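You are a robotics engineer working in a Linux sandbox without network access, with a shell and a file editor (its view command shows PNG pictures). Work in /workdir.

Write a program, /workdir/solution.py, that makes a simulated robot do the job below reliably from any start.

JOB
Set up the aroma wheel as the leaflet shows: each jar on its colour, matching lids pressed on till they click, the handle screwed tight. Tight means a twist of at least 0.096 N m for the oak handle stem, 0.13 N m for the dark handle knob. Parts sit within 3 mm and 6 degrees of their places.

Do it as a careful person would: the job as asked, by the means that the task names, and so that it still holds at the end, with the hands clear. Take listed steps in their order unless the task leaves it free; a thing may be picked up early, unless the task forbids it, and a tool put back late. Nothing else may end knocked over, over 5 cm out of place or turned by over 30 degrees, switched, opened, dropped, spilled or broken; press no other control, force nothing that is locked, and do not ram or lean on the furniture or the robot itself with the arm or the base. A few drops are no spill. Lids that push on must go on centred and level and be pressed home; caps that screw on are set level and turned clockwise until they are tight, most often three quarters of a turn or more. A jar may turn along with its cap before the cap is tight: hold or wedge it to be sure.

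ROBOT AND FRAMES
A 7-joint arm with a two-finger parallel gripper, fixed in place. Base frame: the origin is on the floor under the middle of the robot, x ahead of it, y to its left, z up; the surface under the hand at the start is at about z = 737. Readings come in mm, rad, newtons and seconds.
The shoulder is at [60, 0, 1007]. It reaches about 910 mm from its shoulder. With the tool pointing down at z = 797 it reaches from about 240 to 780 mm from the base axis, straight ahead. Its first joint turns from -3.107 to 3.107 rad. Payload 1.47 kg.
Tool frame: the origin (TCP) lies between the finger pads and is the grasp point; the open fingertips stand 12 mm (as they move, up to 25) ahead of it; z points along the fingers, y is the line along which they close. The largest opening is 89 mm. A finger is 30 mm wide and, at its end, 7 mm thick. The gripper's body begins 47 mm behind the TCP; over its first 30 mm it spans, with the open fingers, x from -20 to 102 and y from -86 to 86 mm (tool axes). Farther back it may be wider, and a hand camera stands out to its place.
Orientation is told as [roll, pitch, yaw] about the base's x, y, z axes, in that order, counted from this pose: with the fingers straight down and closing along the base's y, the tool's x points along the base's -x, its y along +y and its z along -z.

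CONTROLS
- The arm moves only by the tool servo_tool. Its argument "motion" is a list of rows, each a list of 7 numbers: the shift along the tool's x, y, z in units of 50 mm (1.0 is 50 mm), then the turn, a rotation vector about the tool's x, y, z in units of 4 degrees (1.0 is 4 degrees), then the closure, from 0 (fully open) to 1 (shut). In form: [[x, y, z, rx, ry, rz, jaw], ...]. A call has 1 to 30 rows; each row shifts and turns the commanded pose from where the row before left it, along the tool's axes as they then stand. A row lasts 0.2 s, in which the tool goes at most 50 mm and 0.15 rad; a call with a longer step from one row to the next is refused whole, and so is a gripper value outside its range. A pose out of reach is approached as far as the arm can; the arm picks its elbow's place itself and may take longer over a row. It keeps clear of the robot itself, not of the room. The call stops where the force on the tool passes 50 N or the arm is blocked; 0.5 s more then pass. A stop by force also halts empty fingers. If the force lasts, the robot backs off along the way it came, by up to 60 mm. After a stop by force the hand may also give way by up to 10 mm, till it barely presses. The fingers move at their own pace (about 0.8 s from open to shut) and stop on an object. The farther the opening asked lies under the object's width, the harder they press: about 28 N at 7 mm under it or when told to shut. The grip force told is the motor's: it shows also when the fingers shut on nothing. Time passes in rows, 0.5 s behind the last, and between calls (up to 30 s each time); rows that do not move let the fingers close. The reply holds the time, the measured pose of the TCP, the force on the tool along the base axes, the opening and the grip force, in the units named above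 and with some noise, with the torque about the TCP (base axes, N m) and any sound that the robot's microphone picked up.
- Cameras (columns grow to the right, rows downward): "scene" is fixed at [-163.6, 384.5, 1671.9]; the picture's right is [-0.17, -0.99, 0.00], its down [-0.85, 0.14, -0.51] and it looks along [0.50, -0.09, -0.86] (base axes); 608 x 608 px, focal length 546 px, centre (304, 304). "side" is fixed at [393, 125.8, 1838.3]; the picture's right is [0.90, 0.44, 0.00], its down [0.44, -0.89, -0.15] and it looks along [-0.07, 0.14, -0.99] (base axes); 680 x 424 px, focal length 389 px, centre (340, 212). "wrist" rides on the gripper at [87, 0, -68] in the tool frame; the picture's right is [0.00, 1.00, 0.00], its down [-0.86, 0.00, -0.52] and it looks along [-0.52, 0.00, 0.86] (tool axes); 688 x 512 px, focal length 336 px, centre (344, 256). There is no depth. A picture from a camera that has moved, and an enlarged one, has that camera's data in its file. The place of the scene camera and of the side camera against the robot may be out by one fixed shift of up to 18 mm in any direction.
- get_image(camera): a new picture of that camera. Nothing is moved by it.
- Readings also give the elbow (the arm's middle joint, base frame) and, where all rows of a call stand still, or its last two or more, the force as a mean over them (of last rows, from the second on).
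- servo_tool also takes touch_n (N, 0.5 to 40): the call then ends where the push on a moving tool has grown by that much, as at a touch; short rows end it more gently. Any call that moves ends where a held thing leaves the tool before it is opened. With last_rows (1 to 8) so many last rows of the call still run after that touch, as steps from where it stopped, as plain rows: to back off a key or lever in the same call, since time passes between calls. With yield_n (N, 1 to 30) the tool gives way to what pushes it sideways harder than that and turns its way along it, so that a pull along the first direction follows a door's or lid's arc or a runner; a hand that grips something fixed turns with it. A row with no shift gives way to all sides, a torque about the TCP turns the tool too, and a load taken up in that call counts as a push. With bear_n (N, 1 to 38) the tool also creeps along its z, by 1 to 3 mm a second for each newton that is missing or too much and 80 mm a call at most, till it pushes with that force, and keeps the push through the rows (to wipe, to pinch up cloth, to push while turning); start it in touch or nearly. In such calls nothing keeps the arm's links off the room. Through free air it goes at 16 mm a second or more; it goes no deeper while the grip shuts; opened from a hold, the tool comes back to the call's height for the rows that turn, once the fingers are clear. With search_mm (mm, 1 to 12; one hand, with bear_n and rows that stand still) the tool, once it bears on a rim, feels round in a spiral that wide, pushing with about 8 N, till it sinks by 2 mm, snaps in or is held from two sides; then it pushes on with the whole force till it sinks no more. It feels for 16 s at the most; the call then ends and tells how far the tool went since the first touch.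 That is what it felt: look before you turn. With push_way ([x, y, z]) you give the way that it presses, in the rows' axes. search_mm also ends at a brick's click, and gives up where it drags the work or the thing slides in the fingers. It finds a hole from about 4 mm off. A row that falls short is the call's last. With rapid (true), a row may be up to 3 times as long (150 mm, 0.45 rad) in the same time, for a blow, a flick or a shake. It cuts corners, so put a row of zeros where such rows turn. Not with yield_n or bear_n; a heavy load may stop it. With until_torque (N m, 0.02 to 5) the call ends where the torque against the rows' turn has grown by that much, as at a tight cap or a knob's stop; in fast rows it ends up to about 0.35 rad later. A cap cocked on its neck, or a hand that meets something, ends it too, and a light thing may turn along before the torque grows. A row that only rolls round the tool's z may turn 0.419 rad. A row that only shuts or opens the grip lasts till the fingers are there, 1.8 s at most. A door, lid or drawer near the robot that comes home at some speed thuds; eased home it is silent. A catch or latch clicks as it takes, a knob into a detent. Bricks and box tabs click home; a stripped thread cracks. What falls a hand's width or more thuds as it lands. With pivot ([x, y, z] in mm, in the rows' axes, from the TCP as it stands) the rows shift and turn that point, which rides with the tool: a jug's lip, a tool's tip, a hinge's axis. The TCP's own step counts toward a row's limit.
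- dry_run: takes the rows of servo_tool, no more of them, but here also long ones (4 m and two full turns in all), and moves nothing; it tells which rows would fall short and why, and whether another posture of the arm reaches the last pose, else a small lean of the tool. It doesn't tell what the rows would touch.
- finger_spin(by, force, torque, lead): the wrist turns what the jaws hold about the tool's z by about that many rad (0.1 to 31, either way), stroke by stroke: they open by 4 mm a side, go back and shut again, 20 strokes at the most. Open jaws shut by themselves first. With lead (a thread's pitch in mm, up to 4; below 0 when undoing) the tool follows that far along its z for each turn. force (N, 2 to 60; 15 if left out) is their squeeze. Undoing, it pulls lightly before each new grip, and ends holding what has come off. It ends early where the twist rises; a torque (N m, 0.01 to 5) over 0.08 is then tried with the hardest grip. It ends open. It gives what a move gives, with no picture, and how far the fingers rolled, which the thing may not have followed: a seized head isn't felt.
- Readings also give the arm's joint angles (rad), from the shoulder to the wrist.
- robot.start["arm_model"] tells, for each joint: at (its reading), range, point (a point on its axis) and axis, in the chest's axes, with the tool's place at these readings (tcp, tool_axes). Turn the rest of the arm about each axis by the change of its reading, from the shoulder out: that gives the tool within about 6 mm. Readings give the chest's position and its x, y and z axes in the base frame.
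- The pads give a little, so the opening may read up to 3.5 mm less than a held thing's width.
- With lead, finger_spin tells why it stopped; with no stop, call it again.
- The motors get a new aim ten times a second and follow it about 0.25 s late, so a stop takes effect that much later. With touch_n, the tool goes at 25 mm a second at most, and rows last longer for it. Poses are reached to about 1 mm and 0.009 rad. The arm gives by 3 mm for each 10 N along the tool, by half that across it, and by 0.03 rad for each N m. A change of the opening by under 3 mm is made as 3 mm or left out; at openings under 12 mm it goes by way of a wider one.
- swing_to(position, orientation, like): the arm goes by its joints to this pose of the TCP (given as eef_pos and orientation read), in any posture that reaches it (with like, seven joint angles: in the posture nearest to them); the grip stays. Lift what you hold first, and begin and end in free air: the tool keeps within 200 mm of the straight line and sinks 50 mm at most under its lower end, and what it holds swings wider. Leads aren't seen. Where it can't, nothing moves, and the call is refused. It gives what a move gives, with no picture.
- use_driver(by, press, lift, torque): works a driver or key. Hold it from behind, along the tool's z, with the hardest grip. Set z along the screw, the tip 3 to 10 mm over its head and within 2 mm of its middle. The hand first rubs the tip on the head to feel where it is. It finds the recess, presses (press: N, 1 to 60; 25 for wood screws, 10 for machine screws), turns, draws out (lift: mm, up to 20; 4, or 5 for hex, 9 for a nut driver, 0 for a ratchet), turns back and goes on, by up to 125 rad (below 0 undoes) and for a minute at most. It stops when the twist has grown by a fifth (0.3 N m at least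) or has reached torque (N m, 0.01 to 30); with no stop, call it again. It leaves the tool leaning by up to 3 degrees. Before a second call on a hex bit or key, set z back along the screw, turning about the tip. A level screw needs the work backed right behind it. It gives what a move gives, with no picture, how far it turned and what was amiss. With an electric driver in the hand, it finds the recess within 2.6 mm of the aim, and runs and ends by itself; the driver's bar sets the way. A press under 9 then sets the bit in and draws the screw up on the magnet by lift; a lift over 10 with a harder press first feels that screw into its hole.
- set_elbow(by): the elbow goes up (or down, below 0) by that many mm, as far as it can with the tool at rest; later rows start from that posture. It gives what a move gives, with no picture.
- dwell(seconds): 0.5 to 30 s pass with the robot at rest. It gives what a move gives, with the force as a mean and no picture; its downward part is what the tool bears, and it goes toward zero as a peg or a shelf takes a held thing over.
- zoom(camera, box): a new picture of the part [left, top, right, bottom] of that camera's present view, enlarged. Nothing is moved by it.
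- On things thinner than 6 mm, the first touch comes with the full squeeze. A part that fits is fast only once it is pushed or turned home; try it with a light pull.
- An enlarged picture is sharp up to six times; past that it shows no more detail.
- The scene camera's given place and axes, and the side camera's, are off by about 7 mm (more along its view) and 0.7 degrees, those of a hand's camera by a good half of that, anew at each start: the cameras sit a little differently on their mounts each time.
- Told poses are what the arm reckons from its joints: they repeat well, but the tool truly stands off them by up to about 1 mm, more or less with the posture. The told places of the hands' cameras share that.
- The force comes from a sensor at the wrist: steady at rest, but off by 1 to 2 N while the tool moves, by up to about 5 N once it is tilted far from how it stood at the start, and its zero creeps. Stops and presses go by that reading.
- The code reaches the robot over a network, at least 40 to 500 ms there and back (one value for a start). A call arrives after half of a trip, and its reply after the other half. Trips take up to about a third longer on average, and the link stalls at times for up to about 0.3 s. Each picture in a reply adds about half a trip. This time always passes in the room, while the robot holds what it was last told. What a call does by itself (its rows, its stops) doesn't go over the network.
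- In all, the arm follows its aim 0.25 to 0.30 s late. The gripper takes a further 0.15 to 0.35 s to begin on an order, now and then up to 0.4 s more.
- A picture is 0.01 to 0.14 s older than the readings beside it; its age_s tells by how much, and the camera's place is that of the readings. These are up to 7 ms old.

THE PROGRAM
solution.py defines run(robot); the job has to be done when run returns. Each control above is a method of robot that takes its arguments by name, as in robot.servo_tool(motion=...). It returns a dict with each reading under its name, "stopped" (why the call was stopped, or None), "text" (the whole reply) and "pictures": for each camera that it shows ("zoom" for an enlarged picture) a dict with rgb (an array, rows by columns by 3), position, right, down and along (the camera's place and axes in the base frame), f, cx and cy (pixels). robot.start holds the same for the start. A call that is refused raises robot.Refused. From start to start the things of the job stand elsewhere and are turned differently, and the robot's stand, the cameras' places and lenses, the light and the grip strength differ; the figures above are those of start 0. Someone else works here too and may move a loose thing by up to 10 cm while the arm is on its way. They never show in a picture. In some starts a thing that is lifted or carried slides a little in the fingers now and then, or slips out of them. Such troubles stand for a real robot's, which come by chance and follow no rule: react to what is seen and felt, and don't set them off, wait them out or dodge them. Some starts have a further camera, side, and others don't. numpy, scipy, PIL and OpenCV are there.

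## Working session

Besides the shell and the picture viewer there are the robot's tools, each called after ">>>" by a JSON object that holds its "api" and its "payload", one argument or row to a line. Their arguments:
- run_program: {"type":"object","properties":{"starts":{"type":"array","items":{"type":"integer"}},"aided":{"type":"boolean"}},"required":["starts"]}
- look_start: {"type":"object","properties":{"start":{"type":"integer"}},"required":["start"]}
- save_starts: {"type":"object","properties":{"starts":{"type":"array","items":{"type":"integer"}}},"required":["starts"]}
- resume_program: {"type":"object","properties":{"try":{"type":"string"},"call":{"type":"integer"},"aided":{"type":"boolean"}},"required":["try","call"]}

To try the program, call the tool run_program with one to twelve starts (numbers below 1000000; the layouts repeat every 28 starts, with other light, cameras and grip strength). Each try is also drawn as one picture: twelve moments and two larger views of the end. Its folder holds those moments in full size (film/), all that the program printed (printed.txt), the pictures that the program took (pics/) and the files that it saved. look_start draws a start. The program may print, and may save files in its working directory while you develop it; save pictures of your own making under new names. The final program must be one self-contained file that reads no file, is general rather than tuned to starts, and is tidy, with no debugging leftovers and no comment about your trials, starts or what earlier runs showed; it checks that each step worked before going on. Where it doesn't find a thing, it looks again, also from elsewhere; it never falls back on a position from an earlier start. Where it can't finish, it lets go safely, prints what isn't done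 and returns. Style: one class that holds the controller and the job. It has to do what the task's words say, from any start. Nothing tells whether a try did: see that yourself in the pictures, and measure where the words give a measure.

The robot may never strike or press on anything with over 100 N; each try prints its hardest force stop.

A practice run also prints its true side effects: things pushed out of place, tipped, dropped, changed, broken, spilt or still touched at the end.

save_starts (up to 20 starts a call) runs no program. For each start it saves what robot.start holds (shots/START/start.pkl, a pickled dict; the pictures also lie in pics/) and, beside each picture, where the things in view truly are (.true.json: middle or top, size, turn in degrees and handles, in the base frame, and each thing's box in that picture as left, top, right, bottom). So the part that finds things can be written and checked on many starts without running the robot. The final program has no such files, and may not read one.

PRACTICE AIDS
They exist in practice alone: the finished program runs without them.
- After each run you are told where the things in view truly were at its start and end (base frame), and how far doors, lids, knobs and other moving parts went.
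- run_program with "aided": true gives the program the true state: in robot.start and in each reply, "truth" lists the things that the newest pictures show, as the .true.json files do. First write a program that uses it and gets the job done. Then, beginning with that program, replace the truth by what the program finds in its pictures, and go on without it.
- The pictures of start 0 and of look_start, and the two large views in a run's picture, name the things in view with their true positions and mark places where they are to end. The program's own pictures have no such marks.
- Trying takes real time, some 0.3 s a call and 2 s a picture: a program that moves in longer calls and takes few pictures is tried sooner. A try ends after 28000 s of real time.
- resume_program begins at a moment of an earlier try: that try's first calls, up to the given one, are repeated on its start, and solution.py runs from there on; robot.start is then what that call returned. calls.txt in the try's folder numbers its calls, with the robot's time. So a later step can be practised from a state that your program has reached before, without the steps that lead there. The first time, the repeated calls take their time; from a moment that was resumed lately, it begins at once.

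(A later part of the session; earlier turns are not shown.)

```bash
cd /workdir && cat dev/p5_job.py; cat dev/dbg.py dev/build.sh dev/x4.py dev/tr.sh
```

```text
    # ------------------------------------------------------------------ taking and putting

    def reach_for(self, part, pose, opening):
        """Puts the open fingers round a loose part after a fresh look at it. Tells whether that worked."""
        position, axes = pose
        hold, foot, axis = self.hold_of(part, position, axes), part.foot, part.axis
        tips = position[2] + (hand_points(round(opening)) @ axes[2]).min()
        above = max(self.table + CRUISE_HEIGHT, foot[2] + height_of(part.kind) * axis[2] + CRUISE_ROOM) - tips
        self.straighten_arm()
        self.ask_opening(opening)
        self.arrive(position + UP * above, axes)
        view = self.shoot()
        if not self.is_on_wheel(part.kind, foot, axis) and not self.find_again(part, view):
            return False
        self.take_stock([view], known=part)
        if span(part.foot - foot) > 10 or part.axis @ axis < 0.98:
            return False
        axes = turn(turn_between(axis, part.axis)) @ axes
        position = part.foot - axes @ hold.foot
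        if self.clearance(position, axes, opening, part) < -1:
            return False
        self.move(position + UP * (above - 8), axes)
        if part.kind == "collar" and self.feel(position - UP * 10, axes, 4, step=3):
            if self.position[2] < position[2] + 2.5:
                self.rise(GRIP_LEVELS["collar"])
                return True
        elif not self.feel(position, axes, 6, step=5) or self.position[2] < position[2] + 2.5:
            return True
        part.foot = None
        self.move(position + UP * above, axes)
        return False

    def pick(self, part):
        """Takes a loose part and measures how it sits in the fingers."""
        for _ in range(6):
            self.wary |= part.foot is None or part.axis[2] < 0.97
            if part.foot is None:
                self.look_for(part)
            if self.wary and not self.is_on_wheel(part.kind, part.foot, part.axis):
                self.inspect(part)
            if part.foot is None:
                continue
            grasp = self.plan_grasp(part)
            if grasp is None:
                self.make_room(part)
            elif self.reach_for(part, *grasp):
                break
        else:
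            raise RuntimeError(f"the fingers did not get round the {part.name}")
        closing = self.aim[1][:, 1]
        width = height_of(part.kind) if abs(closing @ part.axis) > 0.7 else 2 * radius_of(part.kind)
        self.grip(width - 10)
        if abs(self.opening + 1 - width) > 3.5:
            self.grip(max(width, self.opening) + 14)
            part.foot = None
            raise RuntimeError(f"the fingers missed the {part.name}")
        part.foot = part.foot + closing * (closing @ (self.position - middle_of(part.kind, part.foot, part.axis)))
        self.held = self.hold_of(part, self.position, self.axes)
        foot, axis, agreement = self.fit_resting(self.view_of_held(self.shoot()), part.kind, part.foot, part.axis)
        self.say("gripped", part.name, self.axes.T @ (foot - part.foot), "%.2f" % agreement)  # DEBUG
        if agreement > 0.5:
            part.foot, part.axis = foot, axis
        self.held, part.foot = self.hold_of(part, self.position, self.axes), None

    def make_room(self, part):
        """Moves the nearest loose part away from one that the fingers cannot get round."""
        others = [other for other in self.loose_parts() if other is not part and other.foot is not None]
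        for other in sorted(others, key=lambda other: span(other.foot - part.foot)):
            if span(other.foot - part.foot) < 130 and self.plan_grasp(other):
                self.pick(other)
                self.set_down()
                return
        part.foot = None
        raise RuntimeError(f"there is no room to take the {part.name}")

    def release(self, gap):
        """Opens by that much and notes where the part is left."""
        part = self.held.part
        part.foot, part.axis = self.held_pose()
        self.held = None
        self.grip(self.opening + gap)

    def set_down(self):
        """Puts the held part on a free spot within easy reach, as upright as the hold allows."""
        part, spots = self.held.part, self.free_spots(self.position)
        pose = next(filter(None, (self.plan_set_down(self.held, spots, attitude) for attitude in (1, 0, -1))), None)
        if pose is None:
            raise RuntimeError(f"there is no room to set the {part.name} down")
        position, axes = pose
        foot, axis = position + axes @ self.held.foot, axes @ self.held.axis
        self.arrive(position + UP * 50, axes)
        view = self.shoot()
        self.take_stock([view])
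        if self.room(self.body_points(part.kind, foot, axis)).min() < 5:
            raise RuntimeError("the spot is no longer free")
        self.track_held(view)
        righted = turn(turn_between(axes @ self.held.axis, axis)) @ axes
        if self.clearance(foot - righted @ self.held.foot, righted, self.opening + 20, part) > 0:
            axes = righted
        position = foot - axes @ self.held.foot
        self.move(position + UP * 20, axes)
        if not self.feel(position - UP * 35, axes, 4):
            raise RuntimeError(f"the {part.name} did not meet the table")
        self.say("set down", round(self.position[2] - position[2], 1), axis)  # DEBUG
        self.release(20)
        part.foot, part.axis = foot, axis
        self.rise(25)

    def hangs_true(self):
        """Whether the held part hangs straight enough under the hand to be fitted."""
        tilt, offset = (0.07, 3.0) if self.held.part.kind in TIGHT else (0.14, 8.0)
        return self.held.axis[2] < -np.cos(tilt) and span(self.held.foot) < offset

    def take_upright(self, part):
        """Ends holding the part from straight above, by way of the table if it lay or was too far for that."""
        for _ in range(7):
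            self.pick(part)
            if self.hangs_true():
                return
            self.set_down()
        raise RuntimeError(f"the {part.name} would not stand")

    # ------------------------------------------------------------------ fitting

    def fitting_heading(self, part):
        """Which way the camera points while the part is put in place: away from the handle where it can."""
        home = self.home(part)
        outward = bearing(home - SHOULDER)
        if part.kind in HANDLE_LEVELS:
            return outward
        return outward + np.clip(wrap(bearing(home - self.hub) - outward), 0.1 - ROLL_LIMIT, ROLL_LIMIT - 0.1)

    def fitting_pose(self, part, height):
        """The tool pose that has the held part that high over its place."""
        return self.pose_for(self.held, self.home(part) + UP * height, UP, self.fitting_heading(part))

    def pressing_pose(self, part, height):
        """The tool pose that has the nearly shut fingertips that high over the top of the part in its place."""
        top = self.home(part) + UP * height_of(part.kind)
        return top + UP * (tip_ahead(NARROW_OPENING) + height), hand_axes(self.fitting_heading(part))

    def hover(self, pose_over, part, height):
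        """Goes over the part's place and measures the wheel from there. Gives the view."""
        for _ in range(3):
            self.arrive(*pose_over(part, height))
            view = self.shoot()
            if self.track_wheel(view):
                return view
            self.look_for_wheel()
        raise RuntimeError("the wheel was lost from sight")

    def insert(self, part):
        """Lowers the held part into its place, feeling round for the way in where it lands on a rim."""
        entry, rest = ENTRY_DEPTHS[part.kind], FASTENING_DEPTHS[part.kind]
        self.track_held(self.hover(self.fitting_pose, part, entry + min(35, height_of(part.kind) + 10)))
        if not self.hangs_true():
            raise RuntimeError(f"the {part.name} has swung in the fingers")
        for height in (11, 4):
            self.move(*self.fitting_pose(part, entry + height), share=0.7)
        unloaded = self.force[2]
        self.feel(*self.fitting_pose(part, rest - 16), 8)
        self.say("rest", part.name, self.held_pose()[0] - self.home(part) - UP * rest, self.axes.T @ (self.held_pose()[0] - self.home(part)))  # DEBUG
        if self.held_pose()[0][2] - self.home(part)[2] > rest + 2.2:
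            self.follow([self.aim] * 3, bear_n=10, search_mm=4)
            self.correct_aim(1.0)
            self.follow([(self.position + UP * max(0.0, self.force[2] - unloaded) / ARM_STIFFNESS, self.axes)])
            self.correct_aim(1.0)
            if self.held_pose()[0][2] - self.home(part)[2] > rest + 3:
                self.track_held(self.shoot())
            self.say("searched", self.held_pose()[0] - self.home(part) - UP * rest)  # DEBUG
        astray = self.held_pose()[0] - self.home(part) - UP * rest
        if not (self.clicked or self.is_holding() and -8 < astray[2] < 3 and span(astray) < 7):
            raise RuntimeError(f"the {part.name} did not go into its place")

    def spin(self, angle, **options):
        """Turns what is between the fingers along its thread, clockwise above zero. Tells whether it got tight."""
        lead = THREAD_PITCH if angle > 0 else -THREAD_PITCH
        stopped = self.read(self.robot.finger_spin(by=angle, force=20, lead=lead, **options))
        self.correct_aim(1.0)
        if self.opening < 3:
            raise RuntimeError("there is nothing between the fingers")
        self.ask_opening(self.opening - 10 if self.is_holding() else self.opening)
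        return "torque asked for" in (stopped or "")

    def screw(self, part):
        """Turns the held part till the twist is well over what counts as tight; undoes it where it binds early."""
        expected = FASTENING_DEPTHS[part.kind] / THREAD_PITCH * 2 * np.pi
        turned, tight = 0.0, False
        while not tight and turned < expected + 10:
            tight = self.spin(13.0, torque=TIGHT[part.kind] * TIGHT_MARGIN)
            turned += max(1.0, self.reply["fingers rolled"])
        self.say("screwed", part.kind, tight, round(turned, 1))  # DEBUG
        if tight and turned > expected / 2:
            self.held = None
            return
        for _ in range(6):
            self.spin(-13.0)
            if self.is_holding():
                break
        raise RuntimeError(f"the {part.name} did not screw on")

    def press(self, part):
        """Presses on the placed part with the fingertips till it is home, which for a lid is till it clicks."""
        self.move(*self.pressing_pose(part, 20))
        self.ask_opening(NARROW_OPENING if part.kind == "collar" else 0)
        self.hover(self.pressing_pose, part, 30)
        self.move(*self.pressing_pose(part, 16))
        (seated, axes), unloaded = self.pressing_pose(part, 0), self.force
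        if not self.feel(seated - UP * 9, axes, 5) or self.position[2] < seated[2] - 4:
            part.foot = None
            raise RuntimeError(f"the {part.name} is not at its place")
        touch, hardest = self.position, HARDEST_PRESS if part.kind == "lid" else 10.0
        self.say("touch", part.kind, touch - seated)  # DEBUG
        for _ in range(14):
            load = self.force - unloaded
            if self.clicked if part.kind == "lid" else self.position[2] < seated[2] + 3:
                self.say("pressed", self.clicked, self.position - seated, load)  # DEBUG
                return
            sideways = (load / 3 + touch - self.position)[:2]
            step = np.r_[sideways, -min(5.0, (hardest + 5 - load[2]) / 3.3)]
            if load[2] > hardest:
                break
            self.follow(self.line(self.aim, (self.aim[0] + step, axes), 2.5))
        part.foot = self.home(part) + UP * (touch[2] - seated[2])
        raise RuntimeError(f"the {part.name} did not go home")

    # ------------------------------------------------------------------ the job

    def fit(self, part):
        self.take_upright(part)
        self.clicked = False
        self.insert(part)
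        if part.kind in TIGHT:
            self.screw(part)
        else:
            self.release(9)
            self.press(part)
        part.fitted, part.foot, part.axis = True, self.home(part), UP
        self.rise(max(0.0, self.pressing_pose(part, 20)[0][2] - self.position[2]))

    def recover(self):
        """Gets the hand empty and clear after a step went wrong."""
        if not self.is_holding():
            self.held = None
        if self.position[2] < self.table + 200:
            self.rise(40)
        if self.held:
            self.set_down()

    def stand_clear(self):
        """Lets go of anything still held, once it rests on something, and takes the hand away."""
        if self.is_holding():
            self.feel(np.r_[self.position[:2], self.table], self.aim[1], 4)
            self.release(20)
        self.travel(*self.rest_pose())
        self.grip(FULL_OPENING)

    def persist(self, step, *arguments):
        """Tries a step till it works, a few times at the most. Tells whether it did."""
        for attempt in range(8):
            try:
                self.wary = attempt > 0
                if attempt or self.held:
                    self.recover()
                step(*arguments)
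                return True
            except LookupError as trouble:
                print(f"Giving up: {trouble}")
                break
            except (RuntimeError, ValueError, cv2.error, self.robot.Refused) as trouble:
                print(f"Trying again: {trouble}")
                if self.hard_stops > 2:
                    break
        return False

    def run(self):
        if self.persist(self.survey):
            for part in self.parts:
                if not self.persist(self.fit, part):
                    break
        self.persist(self.stand_clear)
        missing = [part.name for part in self.parts if not part.fitted]
        print(f"Not fitted: {', '.join(missing)}" if missing else "The aroma wheel is set up.")



import pickle, time, traceback, sys
class Spy:
    def __init__(s, robot):
        s._r = robot; s.start = robot.start; s.Refused = robot.Refused; s.n = 0; s.truth = None; s.f = open('trace.txt', 'w')
    def __getattr__(s, name):
        fn = getattr(s._r, name)
        def call(**kw):
            o = fn(**kw); s.n += 1; assert s.n < 2000, 'too long'; s.truth = o.get('truth')
            st = [f.name for f in traceback.extract_stack()[:-1] if f.name not in ('follow', 'run', 'w', '<module>', '_run_code', '_run_module_as_main', 'main', '<listcomp>')][-3:]
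            skip = ('mean force', 'clock', 'eef_pos', 'orientation', 'contact_force', 'torque', 'width', 'finger_force', 'joint', 'elbow', 'chest', 'taken')
            extra = ' | '.join(l for l in o['text'].split('\n') if not l.startswith(skip) and 'f, cx and cy' not in l)
            extra = extra.split('; the commanded pose now')[0].replace('the force on the tool changed by as much as was asked', 'touch') + ''.join(' | ' + x for x in extra.split('; the commanded pose now')[-1].split(' | ')[1:] if 'commanded pose now' in extra)
            a = {k: (len(v) if k == 'motion' else v) for k, v in kw.items() if k not in ('camera', 'box', 'position', 'orientation', 'like')}
            vals = [o[k] for k in ('clock', 'eef_pos', 'contact_force', 'torque', 'width', 'finger_force') if k in o]
            if 'joint angles' in o: vals.append([round(o['joint angles'][k], 1) for k in (0, 2, 4, 5, 6)])
            print(s.n, '>'.join(st), name if name != 'servo_tool' else '', ' '.join(f'{k[:5]}={v}' for k, v in a.items()), *[str(v).replace(' ', '') for v in vals], extra, file=s.f, flush=True)
            return o
        return call

def run(robot):
    np.set_printoptions(suppress=True, precision=2, linewidth=200)
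    spy = Spy(robot); j = AromaWheelJob(spy); t = time.time(); log = []
    def say(*a): print('  #', *a, file=spy.f, flush=True)
    import builtins
    def pr(*a, **k):
        if not k: say('PRINT', *a); a = (spy.n, j.held.part.name if j.held else '') + tuple(str(x).replace('Trying again: ', '').replace('; the commanded pose is now the measured one', '')[:160] for x in a)
        if k or a[-1] != 'dropped': builtins.print(*a, **k)
    globals()['print'] = pr
    mv = j.make_view; j.say = say
    def make_view(p, h):
        v = mv(p, h); q = dict(p); q.pop('rgb')
        log.append(pickle.dumps(dict(pic=q, hand=h, n=spy.n, truth=spy.truth, state={k: x for k, x in vars(j).items() if k not in ('robot', 'reply') and not callable(x)})))
        return v
    j.make_view = make_view
    def hook(name, after):
        if not hasattr(j, name): return
        fn = getattr(j, name)
        def w(*a, **k):
            r = fn(*a, **k); after(r, *a); return r
        setattr(j, name, w)
    hook('find_again', lambda r, p, *a: say('find', p.name, r, '%.2f %.2f' % (p.score, p.agree), p.foot, p.axis if p.axis[2] < .9 else '', getattr(j, 'hollow', '') if p.kind == 'lid' and r else '', np.array(j.cover)))
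    def rank(p):
        rs = sorted(j.ranking, key=lambda r: -r[0]); out = []
        for r in rs:
            if all(r[2] @ o[2] < .9 for o in out): out.append(r)
        return ' '.join('%.2f/%.2f%s' % r for r in out[:3])
    hook('settle', lambda r, p, *a: say('settle', p.name, p.foot, p.axis, '|', rank(p), j.hollow if p.kind == 'lid' else ''))
    hook('find_on_wheel', lambda r, p, *a: say('onwheel', p.name, r, '%.2f %.2f' % (p.score, p.agree), p.foot, p.axis))
    hook('track_wheel', lambda r, *a: say('wheel', r, j.hub, '%.1f' % np.degrees(j.wheel_yaw), j.wheel_quality))
    hook('calibrate', lambda r, *a: say('calib', r, j.hub, '%.1f' % np.degrees(j.wheel_yaw), j.camera_error[:3], j.camera_error[3:] * 1000))
    try:
        j.run()
    except Exception:
        say(traceback.format_exc()); print(traceback.format_exc().split('\n')[-2][:200])
    pickle.dump(log, open('log.pkl', 'wb')); print('real s', round(time.time() - t))
#!/bin/bash
cd /workdir/dev
if [ "$1" = final ]; then
  cat p0_head.py p1_motion.py p2_vision.py p3_parts.py p4_plan.py p5_job.py | grep -v '# DEBUG' | sed -e :a -e '/^\n*$/{$d;N;ba' -e '}' > ../solution.py
  printf '\n\ndef run(robot):\n    AromaWheelJob(robot).run()\n' >> ../solution.py
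else cat p0_head.py p1_motion.py p2_vision.py p3_parts.py p4_plan.py p5_job.py dbg.py $1 > ../solution.py; fi
python3 -m py_compile ../solution.py

# experiment: let go of parts over their place
import random
_hv = AromaWheelJob.hover
def hover(self, pose_over, part, height):
    if not hasattr(self, 'dropped'): self.dropped = set(); self.seed = int(self.robot.start['eef_pos'][0] * 10)
    if self.held and part.name not in self.dropped:
        self.dropped.add(part.name); rng = random.Random(self.seed + self.robot.n)
        if rng.random() < (0.6 if part.kind in HANDLE_LEVELS else 0.2):
            p, a = pose_over(part, height)
            self.travel(p + level(rng.random() * 6.28) * rng.choice([0, 0, 4, 10]), a)
            self.grip(self.opening + 12)
            self.say('DROP', part.name, self.position - p)
            raise RuntimeError('dropped')
    return _hv(self, pose_over, part, height)
AromaWheelJob.hover = hover
def _run(self):
    if not self.persist(self.survey): return
    for p in self.parts:
        if p.kind == 'lid' and not next(q for q in self.parts if q.kind == 'jar' and q.colour == p.colour).fitted: continue
        if p.kind in ('collar', 'knob') and not self.parts[("collar","knob").index(p.kind)].fitted: continue
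        self.persist(self.fit, p)
    self.persist(self.stand_clear)
    print('missing', [p.name for p in self.parts if not p.fitted])
AromaWheelJob.run = _run
#!/bin/bash
# tr.sh run from to
awk -v a=$2 -v b=$3 '$1+0>=a && $1!="#" {p=1} $1+0>b && $1!="#" {p=0} p' /workdir/runs/$1/trace.txt | grep -v 'get_image\|zoom' | sed 's/>go_through//; s/motio=/m/; s/; the commanded pose is now the measured one//' | cut -c1-${4:-230}
```

```bash
cd /workdir && ls runs | tail -12; ls runs/017_start56; for s in 56 57 58 59 60 61 62 63; do echo "== $s"; grep -n 'DROP\|PRINT' runs/017_start$s/trace.txt | cut -c1-120 | uniq -f1 | head -24; done
```

```text
016_start46
016_start48
016_start49
016_start53
017_start56
017_start57
017_start58
017_start59
017_start60
017_start61
017_start62
017_start63
calls.txt
film
film.png
log.pkl
pics
printed.txt
solution.py
trace.txt
== 56
91:  # DROP oak stem [ 0.16 -0.41 -0.1 ]
92:  # PRINT Trying again: dropped
251:  # PRINT Trying again: stopped in row 5: the held thing left the tool; the commanded pose is now the measured one
327:  # DROP dark knob [-0.08 -0.13  0.6 ]
328:  # PRINT Trying again: dropped
353:  # PRINT Trying again: the fingers missed the dark knob
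489:  # PRINT Giving up: the dark knob is nowhere to be seen
532:  # DROP orange jar [-0.24 -0.28 -0.9 ]
533:  # PRINT Trying again: dropped
589:  # PRINT Trying again: the fingers missed the orange jar
705:  # PRINT Giving up: the orange jar is nowhere to be seen
716:  # PRINT Trying again: stopped in row 15: the held thing left the tool; the commanded pose is now the measured one
1125:  # DROP blue lid [-5.74 -8.17 -0.2 ]
1126:  # PRINT Trying again: dropped
1242:  # PRINT Giving up: the blue lid is nowhere to be seen
1303:  # DROP red lid [ 1.28 10.53 -0.5 ]
1304:  # PRINT Trying again: dropped
1321:  # PRINT Trying again: there is no room to take the red lid
1429:  # PRINT missing ['dark knob', 'orange jar', 'orange lid', 'blue lid', 'red lid']
1430:  # PRINT real s 2318
== 57
119:  # DROP brass collar [ 2.95  3.42 -0.1 ]
120:  # PRINT Trying again: dropped
144:  # PRINT Trying again: the fingers missed the brass collar
173:  # PRINT Trying again: stopped in row 4: the held thing left the tool; the commanded pose is now the measured one
190:  # PRINT Trying again: there is no room to take the brass collar
833:  # PRINT missing ['brass collar', 'dark knob']
834:  # PRINT real s 1257
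== 58
91:  # DROP oak stem [-11.06   0.55   0.2 ]
92:  # PRINT Trying again: dropped
109:  # PRINT Trying again: there is no room to take the oak stem
431:  # PRINT Trying again: the purple jar did not go into its place
799:  # PRINT Trying again: the red jar did not go into its place
1078:  # DROP white lid [1.01 3.84 0.6 ]
1079:  # PRINT Trying again: dropped
1097:  # PRINT Trying again: there is no room to take the white lid
1217:  # DROP blue lid [ 8.7  -2.85  0.6 ]
1218:  # PRINT Trying again: dropped
1360:  # PRINT missing ['oak stem', 'brass collar', 'dark knob', 'purple jar', 'white lid', 'purple lid']
1361:  # PRINT real s 2425
== 59
95:  # DROP oak stem [-0.24  0.28  0.  ]
96:  # PRINT Trying again: dropped
152:  # DROP brass collar [ 0.23 -3.51  0.2 ]
153:  # PRINT Trying again: dropped
239:  # DROP dark knob [-3.91  9.09 -0.1 ]
240:  # PRINT Trying again: dropped
474:  # DROP green jar [ 0.06  0.42 -0.7 ]
475:  # PRINT Trying again: dropped
492:  # PRINT Trying again: there is no room to take the green jar
630:  # DROP yellow jar [-0.41  0.27  0.3 ]
631:  # PRINT Trying again: dropped
886:  # DROP orange lid [ 3.63 -1.57  0.1 ]
887:  # PRINT Trying again: dropped
1255:  # PRINT Trying again: the red lid did not go into its place
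1702:  # PRINT missing ['red lid']
1703:  # PRINT real s 2494
== 60
94:  # DROP oak stem [-0.28 -0.31  0.6 ]
95:  # PRINT Trying again: dropped
121:  # PRINT Trying again: stopped in row 6: the held thing left the tool; the commanded pose is now the measured one
203:  # DROP dark knob [ 2.31 10.12 -0.1 ]
204:  # PRINT Trying again: dropped
329:  # DROP orange jar [ 0.81 -0.26 -0.9 ]
330:  # PRINT Trying again: dropped
519:  # DROP green jar [ 0.39  0.14 -1.4 ]
520:  # PRINT Trying again: dropped
630:  # PRINT Giving up: the green jar is nowhere to be seen
675:  # DROP white jar [-0.08  0.19 -0.1 ]
676:  # PRINT Trying again: dropped
850:  # PRINT Trying again: the white jar did not go into its place
1008:  # PRINT Trying again: the fingers did not get round the white jar
1352:  # PRINT Trying again: the box must be [left, top, right, bottom]
1370:  # DROP blue jar [-0.42 -0.59  0.  ]
1371:  # PRINT Trying again: dropped
1756:  # PRINT Trying again: stopped in row 10: the held thing left the tool; the commanded pose is now the measured one
1817:  # PRINT Trying again: stopped in row 7: the held thing left the tool; the commanded pose is now the measured one
1903:  # PRINT missing ['green jar', 'white jar', 'green lid', 'white lid']
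1904:  # PRINT real s 3160
== 61
95:  # DROP oak stem [-8.83  4.99  0.4 ]
96:  # PRINT Trying again: dropped
163:  # PRINT Trying again: the oak stem did not go into its place
204:  # PRINT Trying again: there is nothing between the fingers
396:  # PRINT Trying again: the fingers did not get round the oak stem
1212:  # PRINT Trying again: the yellow jar did not go into its place
1566:  # PRINT Trying again: the white jar did not go into its place
2081:  # DROP green lid [-2.   -2.49 -0.7 ]
2082:  # PRINT Trying again: dropped
2099:  # PRINT Trying again: there is no room to take the green lid
2266:  # DROP blue lid [-0.32  0.18  0.2 ]
2267:  # PRINT Trying again: dropped
2371:  # PRINT Trying again: the fingers missed the blue lid
2570:  # PRINT Trying again: the blue lid did not go home
2580:  # PRINT Trying again: the fingers missed the blue lid
2627:  # PRINT AssertionError: too long
2628:  # PRINT real s 3299
== 62
124:  # DROP oak stem [0.17 0.06 0.4 ]
125:  # PRINT Trying again: dropped
181:  # DROP brass collar [-3.5   1.05  0.1 ]
182:  # PRINT Trying again: dropped
241:  # DROP dark knob [-0.01 -0.08  0.  ]
242:  # PRINT Trying again: dropped
350:  # PRINT Giving up: the dark knob is nowhere to be seen
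857:  # PRINT Trying again: stopped in row 11: the held thing left the tool; the commanded pose is now the measured one
956:  # PRINT missing ['dark knob']
957:  # PRINT real s 1556
== 63
139:  # PRINT Trying again: the fingers missed the dark knob
168:  # DROP dark knob [-8.58 -5.4   0.7 ]
169:  # PRINT Trying again: dropped
313:  # DROP orange jar [ 0.64  0.17 -0.2 ]
314:  # PRINT Trying again: dropped
422:  # PRINT Giving up: the orange jar is nowhere to be seen
814:  # PRINT missing ['orange jar', 'orange lid']
815:  # PRINT real s 1551
```

```bash
cd /workdir && sed -n '325,372p' runs/017_start56/trace.txt | grep -v 'get_image\|zoom' | cut -c1-210; echo ......; sed -n '530,600p' runs/017_start56/trace.txt | grep '#' | cut -c1-210; cat dev/rl.py
```

```text
263 hover>travel>go_through  motio=13 637.1 [521.6,380.1,933.1] [0.6,0.3,0.3] [-0.05,0.1,-0.01] 31.2 20.0 [0.5,0.2,-0.1,1.2,0.1] 
264 insert>hover>grip  motio=1 638.4 [521.8,380.0,933.0] [0.6,0.3,0.4] [-0.05,0.1,0.0] 43.7 0.1 [0.5,0.2,-0.1,1.2,0.1] 
  # DROP dark knob [-0.08 -0.13  0.6 ]
  # PRINT Trying again: dropped
265 rise>move>go_through  motio=4 639.9 [521.7,379.7,972.9] [0.6,-0.1,0.5] [-0.01,0.1,-0.01] 43.7 0.0 [0.5,0.2,-0.1,1.3,0.1] 
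266 look_at>travel>go_through  motio=10 642.6 [566.3,268.8,1086.7] [1.5,-0.6,1.1] [0.04,0.33,0.09] 14.4 0.0 [0.4,0.1,0.0,0.8,-0.0] 
268 look_at>travel>go_through  motio=10 645.8 [421.5,445.0,1086.6] [1.6,-0.6,0.8] [0.04,0.31,0.13] 14.4 0.0 [0.6,0.3,0.0,0.7,-0.0] 
  # stock dark knob 0.83 0.55 None [214.76 235.18 764.74] [ 0.77 -0.63  0.  ]
270 look_at>travel>go_through  motio=15 651.3 [308.3,113.5,972.2] [1.0,-0.2,0.5] [0.0,0.18,0.0] 14.4 0.0 [0.4,0.0,0.0,1.1,-0.0] 
273 look_at>travel>go_through  motio=14 655.5 [97.5,270.3,972.0] [1.0,0.1,0.3] [-0.03,0.18,0.03] 14.4 0.0 [1.0,0.3,0.3,1.2,-0.3] 
276 look_at>travel>go_through  motio=10 658.9 [232.6,232.4,975.2] [0.8,-0.1,0.2] [-0.01,0.16,0.03] 14.4 0.0 [0.7,0.2,0.2,1.1,-0.2] 
  # views 3
  # settle dark knob [223.19 201.14 764.74] [0.6 0.8 0. ] | 1.33/0.38[0.6 0.8 0. ] 1.25/0.40[-0.58 -0.81  0.  ] 1.00/0.19[-0.76  0.65  0.  ] 
279 arrive>travel>go_through  motio=12 664.8 [240.1,223.3,845.4] [-0.3,1.0,0.4] [-0.13,-0.09,0.05] 46.4 0.1 [0.6,0.3,-0.0,1.3,0.0] 
  # find dark knob True 0.00 0.00 [223.19 201.14 764.74] [0.6 0.8 0. ]  [0.8 0. ]
281 reach_for>move>go_through  motio=2 666.3 [239.5,222.8,837.3] [-0.5,1.1,0.6] [-0.14,-0.12,0.07] 46.4 0.1 [0.6,0.3,-0.0,1.3,0.0] 
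282 pick>reach_for>feel  motio=12 touch=6 669.4 [238.9,222.7,780.0] [-0.3,0.9,0.3] [-0.14,-0.08,0.05] 46.4 0.1 [0.6,0.3,-0.1,1.2,0.1] 
283 take_upright>pick>grip  motio=1 671.0 [238.9,222.7,780.2] [-0.3,1.0,0.4] [-0.14,-0.09,0.05] 22.4 0.1 [0.6,0.3,-0.1,1.2,0.1] 
284 take_upright>pick>grip  motio=1 672.3 [238.9,222.7,780.2] [-0.2,1.1,0.4] [-0.15,-0.08,0.04] 46.4 0.1 [0.6,0.3,-0.1,1.2,0.1] 
  # PRINT Trying again: the fingers missed the dark knob
285 rise>move>go_through  motio=4 673.8 [239.5,222.6,821.2] [-0.6,1.0,0.3] [-0.14,-0.1,0.06] 46.4 0.0 [0.6,0.3,-0.1,1.3,0.0] 
286 look_at>travel>go_through  motio=15 677.5 [349.3,239.2,1087.3] [1.7,-0.3,0.9] [-0.02,0.34,0.1] 14.4 0.1 [0.5,0.1,0.2,0.9,-0.1] 
288 look_at>travel>go_through  motio=10 680.5 [232.7,332.7,1087.3] [1.6,-0.3,0.7] [0.01,0.28,0.13] 14.4 0.0 [0.8,0.2,0.3,0.9,-0.2] 
  # stock dark knob 0.56 0.49 None [178.96 239.71 764.74] [0.47 0.88 0.  ]
290 look_at>travel>go_through  motio=12 685.5 [285.6,156.3,973.2] [0.9,0.2,0.5] [-0.05,0.17,0.02] 14.4 0.0 [0.5,0.1,0.1,1.1,-0.1] 
293 look_at>travel>go_through  motio=14 689.8 [49.8,274.6,972.7] [0.9,0.1,0.3] [-0.04,0.15,0.02] 14.4 0.1 [1.1,0.4,0.4,1.2,-0.3] 
296 look_at>travel>go_through  motio=10 693.2 [190.3,260.6,975.8] [1.0,-0.2,0.2] [0.02,0.17,0.03] 14.4 0.2 [0.8,0.3,0.2,1.1,-0.2] 
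  # views 3
  # settle dark knob [182.87 235.8  764.74] [0.6 0.8 0. ] | 1.22/0.38[0.6 0.8 0. ] 1.16/0.41[-0.69 -0.72  0.  ] 1.04/0.23[ 0.76 -0.65  0.  ] 
299 arrive>travel>go_through  motio=12 699.2 [199.1,257.7,845.3] [-0.7,0.9,0.5] [-0.12,-0.14,0.07] 46.4 0.1 [0.7,0.4,0.0,1.3,0.1] 
......
  # DROP orange jar [-0.24 -0.28 -0.9 ]
  # PRINT Trying again: dropped
  # stock orange jar 0.54 0.54 None [511.88 103.32 798.74] [ 0.  0. -1.]
  # views 3
  # settle orange jar [508.88  86.82 798.74] [ 0.  0. -1.] | 1.48/0.73[ 0.  0. -1.] 1.07/0.57[0.56 0.83 0.  ] 1.06/0.54[ 0.89 -0.45  0.  ] 
  # find orange jar True 0.00 0.00 [508.88  86.82 798.74] [ 0.  0. -1.]  [0.83 0.13]
  # gripped orange jar [-1.43 -0.42 -2.01] 0.33
  # held jar [-1.23 -0.09 -1.73] 0.0 0.39
  # set down -1.1 [-0.26 -0.97 -0.  ]
  # views 3
  # settle orange jar [621.09  46.02 798.74] [ 0.  0. -1.] | 1.33/0.66[ 0.  0. -1.] 1.11/0.46[0.28 0.96 0.  ] 0.99/0.44[ 0.97 -0.25  0.  ] 
  # find orange jar True 0.70 0.27 [621.09  46.02 798.74] [ 0.  0. -1.]  [0.67 0.3 ]
  # PRINT Trying again: the fingers missed the orange jar
  # stock orange lid 0.87 0.59 [509.24  85.19 748.74] [618.99  42.82 748.74] [0. 0. 1.]
  # stock orange jar 0.00 0.00 None None None
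  # wheel True [522.97 380.73 748.74] 135.4 (295, 314)
"""run log loader: R=Run(dir); j,v=R.at(n) gives job state + view for my call number n"""
import sys,pickle,glob,os;sys.path[:0]=['/workdir','/workdir/dev']
from solution import *
np.set_printoptions(suppress=True,precision=2,linewidth=200)
class Run:
    def __init__(s,d):
        if not os.path.isdir(d): d=glob.glob('/workdir/runs/'+d+'*')[0]
        s.d=d;s.log=[pickle.loads(x) for x in pickle.load(open(d+'/log.pkl','rb'))]
        files=[f for f in sorted(glob.glob(d+'/pics/*.png'),key=lambda f:int(os.path.basename(f).split('_')[0])) if not os.path.basename(f).startswith('000')]
        ns={int(l.split()[0]) for l in open(d+'/trace.txt') if ' get_image' in l or ' zoom' in l};es=[e for e in s.log if e['n'] in ns]
        s.e={e['n']:dict(e,file=f) for e,f in zip(es,files[len(files)-len(es):])}
    def at(s,n):
        e=s.e[n];j=AromaWheelJob.__new__(AromaWheelJob);j.bounds=np.array([[0,0,-np.inf]]);j.say=lambda *a:None;j.__dict__.update(pickle.loads(pickle.dumps(e['state'])))
        return j,j.make_view(dict(e['pic'],rgb=cv2.imread(e['file'])[...,::-1]),e['hand'])
def draw(v,j,items,scale=1):
    im=cv2.resize(np.clip(v.rgb[...,::-1]*1.25,0,255).astype(np.uint8),None,fx=scale,fy=scale,interpolation=cv2.INTER_CUBIC)
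    for pts,c in items:
        for p in j.project(v,pts): cv2.circle(im,tuple(np.round((p+.5)*scale-.5).astype(int).tolist()),1,c,-1)
    return im
def tile(ims,cols,w,out='/tmp/m.png'):
    ims=[cv2.resize(i,(w,int(i.shape[0]*w/i.shape[1])),interpolation=cv2.INTER_AREA) for i in ims]
    while len(ims)%cols: ims.append(ims[0][:1]*0)
    rows=[]
    for k in range(0,len(ims),cols):
        h=max(i.shape[0] for i in ims[k:k+cols]);rows.append(np.hstack([np.pad(i,((0,h-i.shape[0]),(0,0),(0,0))) for i in ims[k:k+cols]]))
    cv2.imwrite(out,np.vstack(rows))
if __name__=='__main__':
    R=Run(sys.argv[1]);ims=[]
    for n in sys.argv[4:]:
        im=np.clip(cv2.imread(R.e[int(n)]['file'])*1.25,0,255).astype(np.uint8);cv2.putText(im,n,(4,24),0,.9,(0,0,255),2);ims.append(im)
    tile(ims,int(sys.argv[2]),int(sys.argv[3]))
```

```bash
cd /workdir && grep -n '#' runs/017_start59/trace.txt | awk -F: '$1>=470 && $1<=900' | cut -c1-170 | grep -v 'wheel True' | head -90
```

```text
471:  # gripped green jar [-0.37  0.07 -0.  ] 0.61
474:  # DROP green jar [ 0.06  0.42 -0.7 ]
475:  # PRINT Trying again: dropped
481:  # stock green jar 0.00 0.00 None None None
491:  # onwheel green jar None 0.51 0.48 [378.16 340.79 806.06] [ 0.3  -0.42 -0.86]
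492:  # PRINT Trying again: there is no room to take the green jar
498:  # stock green jar 0.00 0.00 None None None
508:  # onwheel green jar None 0.51 0.48 [380.23 341.59 806.08] [ 0.26 -0.44 -0.86]
509:  # PRINT Trying again: there is no room to take the green jar
516:  # stock green jar 0.00 0.00 None None None
526:  # onwheel green jar None 0.52 0.50 [378.42 341.39 806.91] [ 0.23 -0.48 -0.85]
535:  # gripped green jar [0.67 1.52 1.45] 0.44
539:  # held jar [-0.09  0.25  0.74] 0.0 0.36
542:  # set down 2.5 [ 0.16 -0.99 -0.  ]
554:  # views 3
555:  # settle green jar [550.84 300.28 761.87] [ 0.11 -0.99  0.  ] | 2.22/0.96[ 0.11 -0.99  0.  ] 1.89/0.79[-0.11  0.99  0.  ] 1.34/0.61[0.41 0.91 0.  ] 
558:  # find green jar True 1.00 0.66 [550.42 299.63 761.87] [ 0.11 -0.99  0.  ]  [0.6 0. ]
564:  # gripped green jar [ 0.31 -1.2   0.45] 0.49
568:  # held jar [-0.  -0.3  0. ] 0.0 0.48
571:  # set down 0.2 [ 0. -0.  1.]
585:  # views 3
586:  # settle green jar [553.63 290.32 745.87] [0. 0. 1.] | 2.39/1.00[0. 0. 1.] 1.78/0.92[ 0.  0. -1.] 1.44/0.65[0.24 0.97 0.  ] 
589:  # find green jar True 1.00 0.62 [554.01 290.44 745.87]   [0.82 0.  ]
595:  # gripped green jar [-0.73  0.01  0.  ] 0.67
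600:  # held jar [ 0.   -0.31  0.75] 0.0 0.66
604:  # rest green jar [0.38 0.6  7.55] [-0.33 -0.65 -7.55]
607:  # searched [-0.62 -0.73 -0.15]
615:  # touch jar [ 0.29  0.31 -0.94]
616:  # pressed False [ 0.29  0.31 -0.94] [-0.1  0.   0.5]
620:  # find yellow jar True 0.98 0.65 [206.03 478.2  745.87]   [0.9  0.02]
626:  # gripped yellow jar [-0.24  0.07 -0.  ] 0.61
630:  # DROP yellow jar [-0.41  0.27  0.3 ]
631:  # PRINT Trying again: dropped
637:  # stock yellow jar 0.67 0.53 None None None
648:  # onwheel yellow jar None 0.59 0.51 [304.43 255.97 798.12] [-0.6  -0.36 -0.71]
659:  # views 3
660:  # settle yellow jar [264.46 241.03 761.87] [ 0.95 -0.3   0.  ] | 2.26/0.97[ 0.95 -0.3   0.  ] 1.82/0.81[-0.95  0.33  0.  ] 1.35/0.59[-0.99 -0.13  0.  ] 
663:  # find yellow jar True 0.96 0.68 [265.14 241.12 761.87] [ 0.95 -0.32  0.  ]  [0.67 0.03]
669:  # gripped yellow jar [ 0.49 -2.48 -0.23] 0.61
674:  # held jar [-0.11  0.19  0.05] 0.0 0.56
677:  # set down 1.4 [ 0. -0.  1.]
691:  # views 3
692:  # settle yellow jar [555.06 291.7  745.87] [0. 0. 1.] | 2.40/0.99[0. 0. 1.] 1.94/0.89[ 0.  0. -1.] 1.44/0.64[0.38 0.93 0.  ] 
695:  # find yellow jar True 0.98 0.67 [555.43 291.58 745.87]   [0.83 0.02]
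701:  # gripped yellow jar [-0.17  0.04 -0.  ] 0.66
706:  # held jar [ 0.   -0.05  0.5 ] 0.0 0.68
710:  # rest yellow jar [-0.35  0.09  6.9 ] [ 0.01  0.41 -6.9 ]
713:  # searched [-0.61 -0.95 -0.18]
721:  # touch jar [ 0.64  0.26 -0.74]
722:  # pressed False [ 0.64  0.26 -0.74] [-0.2 -0.1  0.3]
727:  # find white jar True 0.71 0.67 [ 59.28 635.45 745.87]   [0.53 0.03]
733:  # gripped white jar [0.38 0.25 0.  ] 0.68
738:  # held jar [-0.   -0.35 -0.25] 0.0 0.70
742:  # rest white jar [ 0.17 -0.39  0.25] [ 0.05 -0.42 -0.25]
750:  # touch jar [ 0.54  0.09 -0.84]
751:  # pressed False [ 0.54  0.09 -0.84] [0.  0.3 0.1]
757:  # find blue jar True 0.97 0.62 [198.16 671.83 745.87]   [0.72 0.  ]
763:  # gripped blue jar [-0.35 -0.44  0.  ] 0.68
768:  # held jar [-0.    0.15 -0.25] 0.0 0.62
772:  # rest blue jar [0.13 0.4  8.95] [-0.05  0.42 -8.95]
775:  # searched [-0.28 -0.77  0.35]
783:  # touch jar [ 0.04  0.71 -0.64]
784:  # pressed False [ 0.04  0.71 -0.64] [ 0.1 -0.3 -0.2]
790:  # find purple jar True 0.82 0.65 [264.66 559.95 745.87]   [0.6 0. ]
796:  # gripped purple jar [-0.09 -0.23  0.  ] 0.67
801:  # held jar [-0.   -0.15 -0.12] 0.0 0.68
805:  # rest purple jar [-0.22  0.29  0.13] [ 0.37 -0.04 -0.13]
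813:  # touch jar [ 0.29  0.24 -0.74]
814:  # pressed False [ 0.29  0.24 -0.74] [ 0.1  0.  -0.1]
818:  # find red jar True 0.96 0.57 [167.28 354.58 745.87]   [0.73 0.  ]
824:  # gripped red jar [ 0.87 -0.13  0.  ] 0.62
829:  # held jar [ 0.    0.45 -0.25] 0.0 0.65
833:  # rest red jar [0.07 0.69 0.16] [ 0.69 -0.09 -0.15]
841:  # touch jar [ 0.22  0.21 -0.94]
842:  # pressed False [ 0.22  0.21 -0.94] [ 0.2 -0.3  0.3]
846:  # find pink lid True 1.00 0.78 [631.16 358.33 745.87]  [np.float64(0.85), 0.01] [1. 0.]
852:  # gripped pink lid [ 0.62 -0.05 -0.  ] 0.79
857:  # held lid [0.   0.1  0.12] 0.0 0.80
861:  # rest pink lid [ 0.48  0.69 -0.52] [ 0.77 -0.34 -0.98]
869:  # touch lid [-0.31 -0.09  0.66]
873:  # pressed True [-0.31  0.21 -0.74] [-3.  -3.3 19.3]
877:  # find orange lid True 1.00 0.82 [466.91 238.45 745.87]  [np.float64(0.85), 0.02] [1. 0.]
883:  # gripped orange lid [ 0.7  -0.45  0.  ] 0.76
886:  # DROP orange lid [ 3.63 -1.57  0.1 ]
887:  # PRINT Trying again: dropped
893:  # stock orange lid 0.00 0.00 None None None
```

```bash
cd /workdir && grep -n '#' runs/017_start59/trace.txt | awk -F: '$1>=900' | cut -c1-170 | grep -v 'wheel True' | grep -v 'gripped\|held' | head -110
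```

```text
903:  # onwheel orange lid None 0.35 0.62 [394.72 479.43 815.4 ] [-0.46 -0.15 -0.88]
918:  # set down 25.1 [-0. -0. -1.]
930:  # views 3
931:  # settle orange lid None [-0. -0. -1.] | 0.95/0.04[ 1.   -0.02  0.  ] 0.84/0.04[-0.99  0.17  0.  ] 0.72/0.04[0. 0. 1.] [np.float64(-0.56), 0.17, np.float64(-0.92), 
936:  # stock orange lid 1.00 0.95 None [768.81 155.85 762.87] [-0.86 -0.5   0.  ]
947:  # views 3
948:  # settle orange lid [768.34 156.32 762.87] [-0.87 -0.49 -0.  ] | 2.84/1.00[0.87 0.49 0.  ] 2.82/1.00[-0.87 -0.49  0.  ] 1.48/0.79[1.   0.02 0.  ] [np.float64(-0.57)
951:  # find orange lid True 0.98 0.90 [769.25 155.49 762.87] [-0.88 -0.47  0.  ] [np.float64(-0.35), 0.62] [0.88 0.  ]
964:  # set down -0.0 [ 0.06 -1.   -0.  ]
978:  # views 3
979:  # settle orange lid [660.84 279.5  762.87] [ 0.07 -1.    0.  ] | 2.77/1.00[ 0.07 -1.    0.  ] 2.75/1.00[-0.07  1.    0.  ] 1.42/0.75[-0.4  -0.92  0.  ] [np.float64(
982:  # find orange lid True 1.00 0.80 [660.93 278.36 762.87] [ 0.07 -1.    0.  ] [np.float64(0.84), 0.03] [1. 0.]
995:  # set down 0.8 [-0.  0.  1.]
1009:  # views 3
1010:  # settle orange lid [653.9  271.27 745.87] [0. 0. 1.] | 2.57/1.00[0. 0. 1.] 1.38/0.64[-0.93  0.37  0.  ] 1.38/0.64[ 0.94 -0.34  0.  ] [np.float64(0.76), 0.01, np.f
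1013:  # find orange lid True 1.00 0.80 [653.78 271.02 745.87]  [np.float64(0.86), 0.02] [1. 0.]
1028:  # rest orange lid [ 0.72 -0.1   0.1 ] [ 0.72 -0.06 -1.6 ]
1036:  # touch lid [0.54 0.39 0.76]
1041:  # pressed True [ 0.74  0.89 -0.84] [-1.3 -0.6 25.7]
1045:  # find green lid True 1.00 0.80 [770.41 245.45 745.87]  [np.float64(0.91), 0.03] [1. 0.]
1058:  # set down 0.3 [0. 0. 1.]
1063:  # find green lid True 1.00 0.75 [653.48 269.88 745.87]  [np.float64(0.86), 0.02] [1. 0.]
1078:  # rest green lid [0.29 0.23 0.2 ] [-0.05 -0.37 -1.7 ]
1086:  # touch lid [0.55 0.49 0.66]
1090:  # pressed True [ 1.55  0.49 -0.94] [-3.  -4.2 22.5]
1094:  # find yellow lid True 1.00 0.82 [641.28 152.08 745.87]  [np.float64(0.85), 0.01] [1. 0.]
1109:  # rest yellow lid [0.58 0.17 0.5 ] [-0.3  -0.51 -2.  ]
1117:  # touch lid [0.37 0.55 0.66]
1121:  # pressed True [ 0.67  0.25 -1.04] [-3.5 -5.6 25.2]
1125:  # find white lid True 1.00 0.68 [779.66 121.33 745.87]  [np.float64(0.91), 0.01] [1. 0.]
1138:  # set down -0.2 [-0.  0.  1.]
1143:  # find white lid True 1.00 0.74 [693.48 150.53 745.87]  [np.float64(0.86), 0.01] [1. 0.]
1159:  # rest white lid [0.58 0.53 0.18] [-0.77  0.17 -1.67]
1167:  # touch lid [0.4  0.74 0.66]
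1170:  # pressed True [ 0.4   1.54 -0.64] [-3.6 -5.1 20. ]
1176:  # find blue lid True 1.00 0.80 [568.28 174.83 745.87]  [np.float64(0.86), 0.02] [1. 0.]
1191:  # rest blue lid [0.27 0.02 0.07] [-0.26  0.08 -1.57]
1199:  # touch lid [-0.09  0.66  0.66]
1203:  # pressed True [-0.39  1.06 -0.84] [-2.8 -3.8 22.8]
1207:  # find purple lid True 1.00 0.75 [413.91 193.7  745.87]  [np.float64(0.86), 0.02] [1. 0.]
1222:  # rest purple lid [ 0.05  1.   -0.35] [ 0.83  0.56 -1.15]
1230:  # touch lid [0.48 0.39 0.56]
1235:  # pressed True [-0.02  0.39 -0.84] [-2.6 -4.3 28.4]
1239:  # find red lid True 1.00 0.69 [488.78 124.58 745.87]  [np.float64(0.86), 0.02] [1. 0.]
1254:  # rest red lid [  0.09   0.07 -16.15] [ 0.05  0.04 14.65]
1255:  # PRINT Trying again: the red lid did not go into its place
1263:  # set down 7.8 [-0.  0.  1.]
1275:  # views 3
1276:  # settle red lid [595.57 389.82 762.87] [-0.98  0.21  0.  ] | 1.58/0.69[-0.98  0.21  0.  ] 1.57/0.66[0.99 0.14 0.  ] 1.56/0.68[-0.88 -0.48  0.  ] [np.float64(0.67)
1279:  # find red lid True 0.75 0.44 [604.32 389.36 762.87] [-1.   -0.02  0.  ] [] [0.35 0.  ]
1289:  # views 3
1290:  # settle red lid [597.27 389.47 761.87] [-0. -0. -1.] | 1.71/0.86[0. 0. 1.] 1.59/0.66[ 1. -0.  0.] 1.57/0.69[-0.92  0.39  0.  ] [np.float64(0.77), 0.11, np.float64
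1293:  # find red lid True 0.97 0.62 [595.77 390.97 761.87] [ 0.  0. -1.] [np.float64(-1.0), 0.33] [0.6 0. ]
1306:  # set down 1.1 [ 0.51 -0.86 -0.  ]
1320:  # views 3
1321:  # settle red lid [591.68 378.32 762.87] [ 0.55 -0.84  0.  ] | 1.83/0.82[ 0.55 -0.84  0.  ] 1.81/0.83[-0.52  0.86  0.  ] 1.65/0.62[-0.86 -0.51  0.  ] [np.float64(0.
1324:  # find red lid True 1.00 0.49 [591.33 376.28 762.87] [ 0.43 -0.9   0.  ] [np.float64(0.83), 0.07] [0.83 0.  ]
1337:  # set down 24.8 [-0.  0.  1.]
1351:  # views 3
1352:  # settle red lid [602.34 356.54 745.87] [0. 0. 1.] | 1.62/0.82[0. 0. 1.] 1.55/0.62[-0.77  0.64  0.  ] 1.47/0.60[ 0.11 -0.99  0.  ] [np.float64(0.76), 0.03, np.floa
1355:  # find red lid True 0.76 0.58 [541.59 341.54 761.87] [-0. -0. -1.] [np.float64(0.7), 1.16] [0.68 0.02]
1365:  # views 3
1366:  # settle red lid [540.79 341.94 761.87] [-0. -0. -1.] | 2.49/1.00[0. 0. 1.] 1.47/0.62[ 1.   -0.03  0.  ] 1.44/0.64[ 0.05 -1.    0.  ] [np.float64(0.76), 0.56, np.f
1369:  # find red lid True 1.00 0.79 [540.54 341.56 761.87] [ 0.  0. -1.] [np.float64(-1.0), 1.1] [1. 0.]
1382:  # set down 0.2 [ 0.19 -0.98  0.  ]
1396:  # views 3
1397:  # settle red lid [556.33 319.01 762.87] [ 0.19 -0.98  0.  ] | 2.62/1.00[ 0.19 -0.98  0.  ] 2.59/1.00[-0.19  0.98  0.  ] 1.49/0.71[0.5  0.86 0.  ] [np.float64(0.6),
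1401:  # find red lid True 1.00 0.75 [556.33 317.93 762.87] [ 0.14 -0.99  0.  ] [np.float64(0.84), 0.02] [1. 0.]
1415:  # set down 2.1 [ 0. -0.  1.]
1428:  # views 3
1429:  # settle red lid [553.39 290.16 745.87] [0. 0. 1.] | 2.55/1.00[0. 0. 1.] 1.43/0.65[ 0.94 -0.34  0.  ] 1.42/0.65[-0.99  0.17  0.  ] [np.float64(0.76), 0.01, np.floa
1432:  # find red lid True 1.00 0.73 [553.26 290.04 745.87]  [np.float64(0.86), 0.02] [1. 0.]
1447:  # rest red lid [ -0.6    0.11 -16.15] [ 0.05 -0.61 14.65]
1448:  # PRINT Trying again: the red lid did not go into its place
1456:  # set down 0.4 [0. 0. 1.]
1468:  # views 3
1469:  # settle red lid [573.13 369.33 745.87] [0. 0. 1.] | 2.53/1.00[0. 0. 1.] 1.45/0.66[ 1.   -0.07  0.  ] 1.44/0.65[-0.95  0.31  0.  ] [np.float64(0.76), 0.01, np.floa
1472:  # find red lid True 1.00 0.72 [573.13 369.58 745.87]  [np.float64(0.86), 0.02] [1. 0.]
1487:  # rest red lid [ -0.11   0.4  -16.32] [ 0.43 -0.3  14.82]
1488:  # PRINT Trying again: the red lid did not go into its place
1496:  # set down -0.4 [-0. -0.  1.]
1508:  # views 3
1509:  # settle red lid [572.87 370.19 745.87] [0. 0. 1.] | 2.53/1.00[0. 0. 1.] 1.48/0.66[ 0.99 -0.11  0.  ] 1.43/0.67[-0.98  0.21  0.  ] [np.float64(0.76), 0.01, np.floa
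1512:  # find red lid True 1.00 0.74 [572.87 369.94 745.87]  [np.float64(0.86), 0.02] [1. 0.]
1527:  # rest red lid [ -0.01  -0.51 -16.15] [-0.47  0.15 14.65]
1528:  # PRINT Trying again: the red lid did not go into its place
1536:  # set down -0.1 [ 0. -0.  1.]
1548:  # views 3
1549:  # settle red lid [573.7  369.36 745.87] [0. 0. 1.] | 2.50/1.00[0. 0. 1.] 1.45/0.63[ 1.   -0.09  0.  ] 1.43/0.65[-0.99  0.17  0.  ] [np.float64(0.76), 0.01, np.floa
1552:  # find red lid True 1.00 0.71 [573.7  369.48 745.87]  [np.float64(0.86), 0.02] [1. 0.]
1567:  # rest red lid [ -0.19  -0.31 -16.05] [-0.39 -0.12 14.55]
1568:  # PRINT Trying again: the red lid did not go into its place
1576:  # set down -0.0 [0. 0. 1.]
1588:  # views 3
1589:  # settle red lid [573.01 370.16 745.87] [0. 0. 1.] | 2.53/1.00[0. 0. 1.] 1.45/0.65[1.   0.01 0.  ] 1.44/0.66[-0.99  0.14  0.  ] [np.float64(0.76), 0.01, np.float64
1592:  # find red lid True 1.00 0.72 [573.01 369.79 745.87]  [np.float64(0.86), 0.03] [1. 0.]
1607:  # rest red lid [  1.06   0.1  -15.55] [ 0.38  1.04 14.05]
1608:  # PRINT Trying again: the red lid did not go into its place
1616:  # set down 0.2 [0. 0. 1.]
1629:  # views 3
1630:  # settle red lid [572.96 368.91 745.87] [0. 0. 1.] | 2.54/1.00[0. 0. 1.] 1.46/0.67[ 0.96 -0.26  0.  ] 1.42/0.63[-0.07 -1.    0.  ] [np.float64(0.77), 0.01, np.floa
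1633:  # find red lid True 1.00 0.71 [572.71 368.79 745.87]  [np.float64(0.86), 0.02] [1. 0.]
1648:  # rest red lid [  0.36  -0.77 -15.78] [-0.71  0.52 14.27]
1649:  # PRINT Trying again: the red lid did not go into its place
1657:  # set down 0.2 [-0. -0.  1.]
1669:  # views 3
1670:  # settle red lid [573.17 369.32 745.87] [0. 0. 1.] | 2.54/1.00[0. 0. 1.] 1.45/0.65[ 0.97 -0.24  0.  ] 1.44/0.65[-0.98  0.2   0.  ] [np.float64(0.76), 0.01, np.floa
1673:  # find red lid True 1.00 0.66 [573.04 369.2  745.87]  [np.float64(0.86), 0.02] [1. 0.]
1688:  # rest red lid [  0.25   0.45 -15.73] [ 0.49  0.09 14.23]
1689:  # PRINT Trying again: the red lid did not go into its place
```

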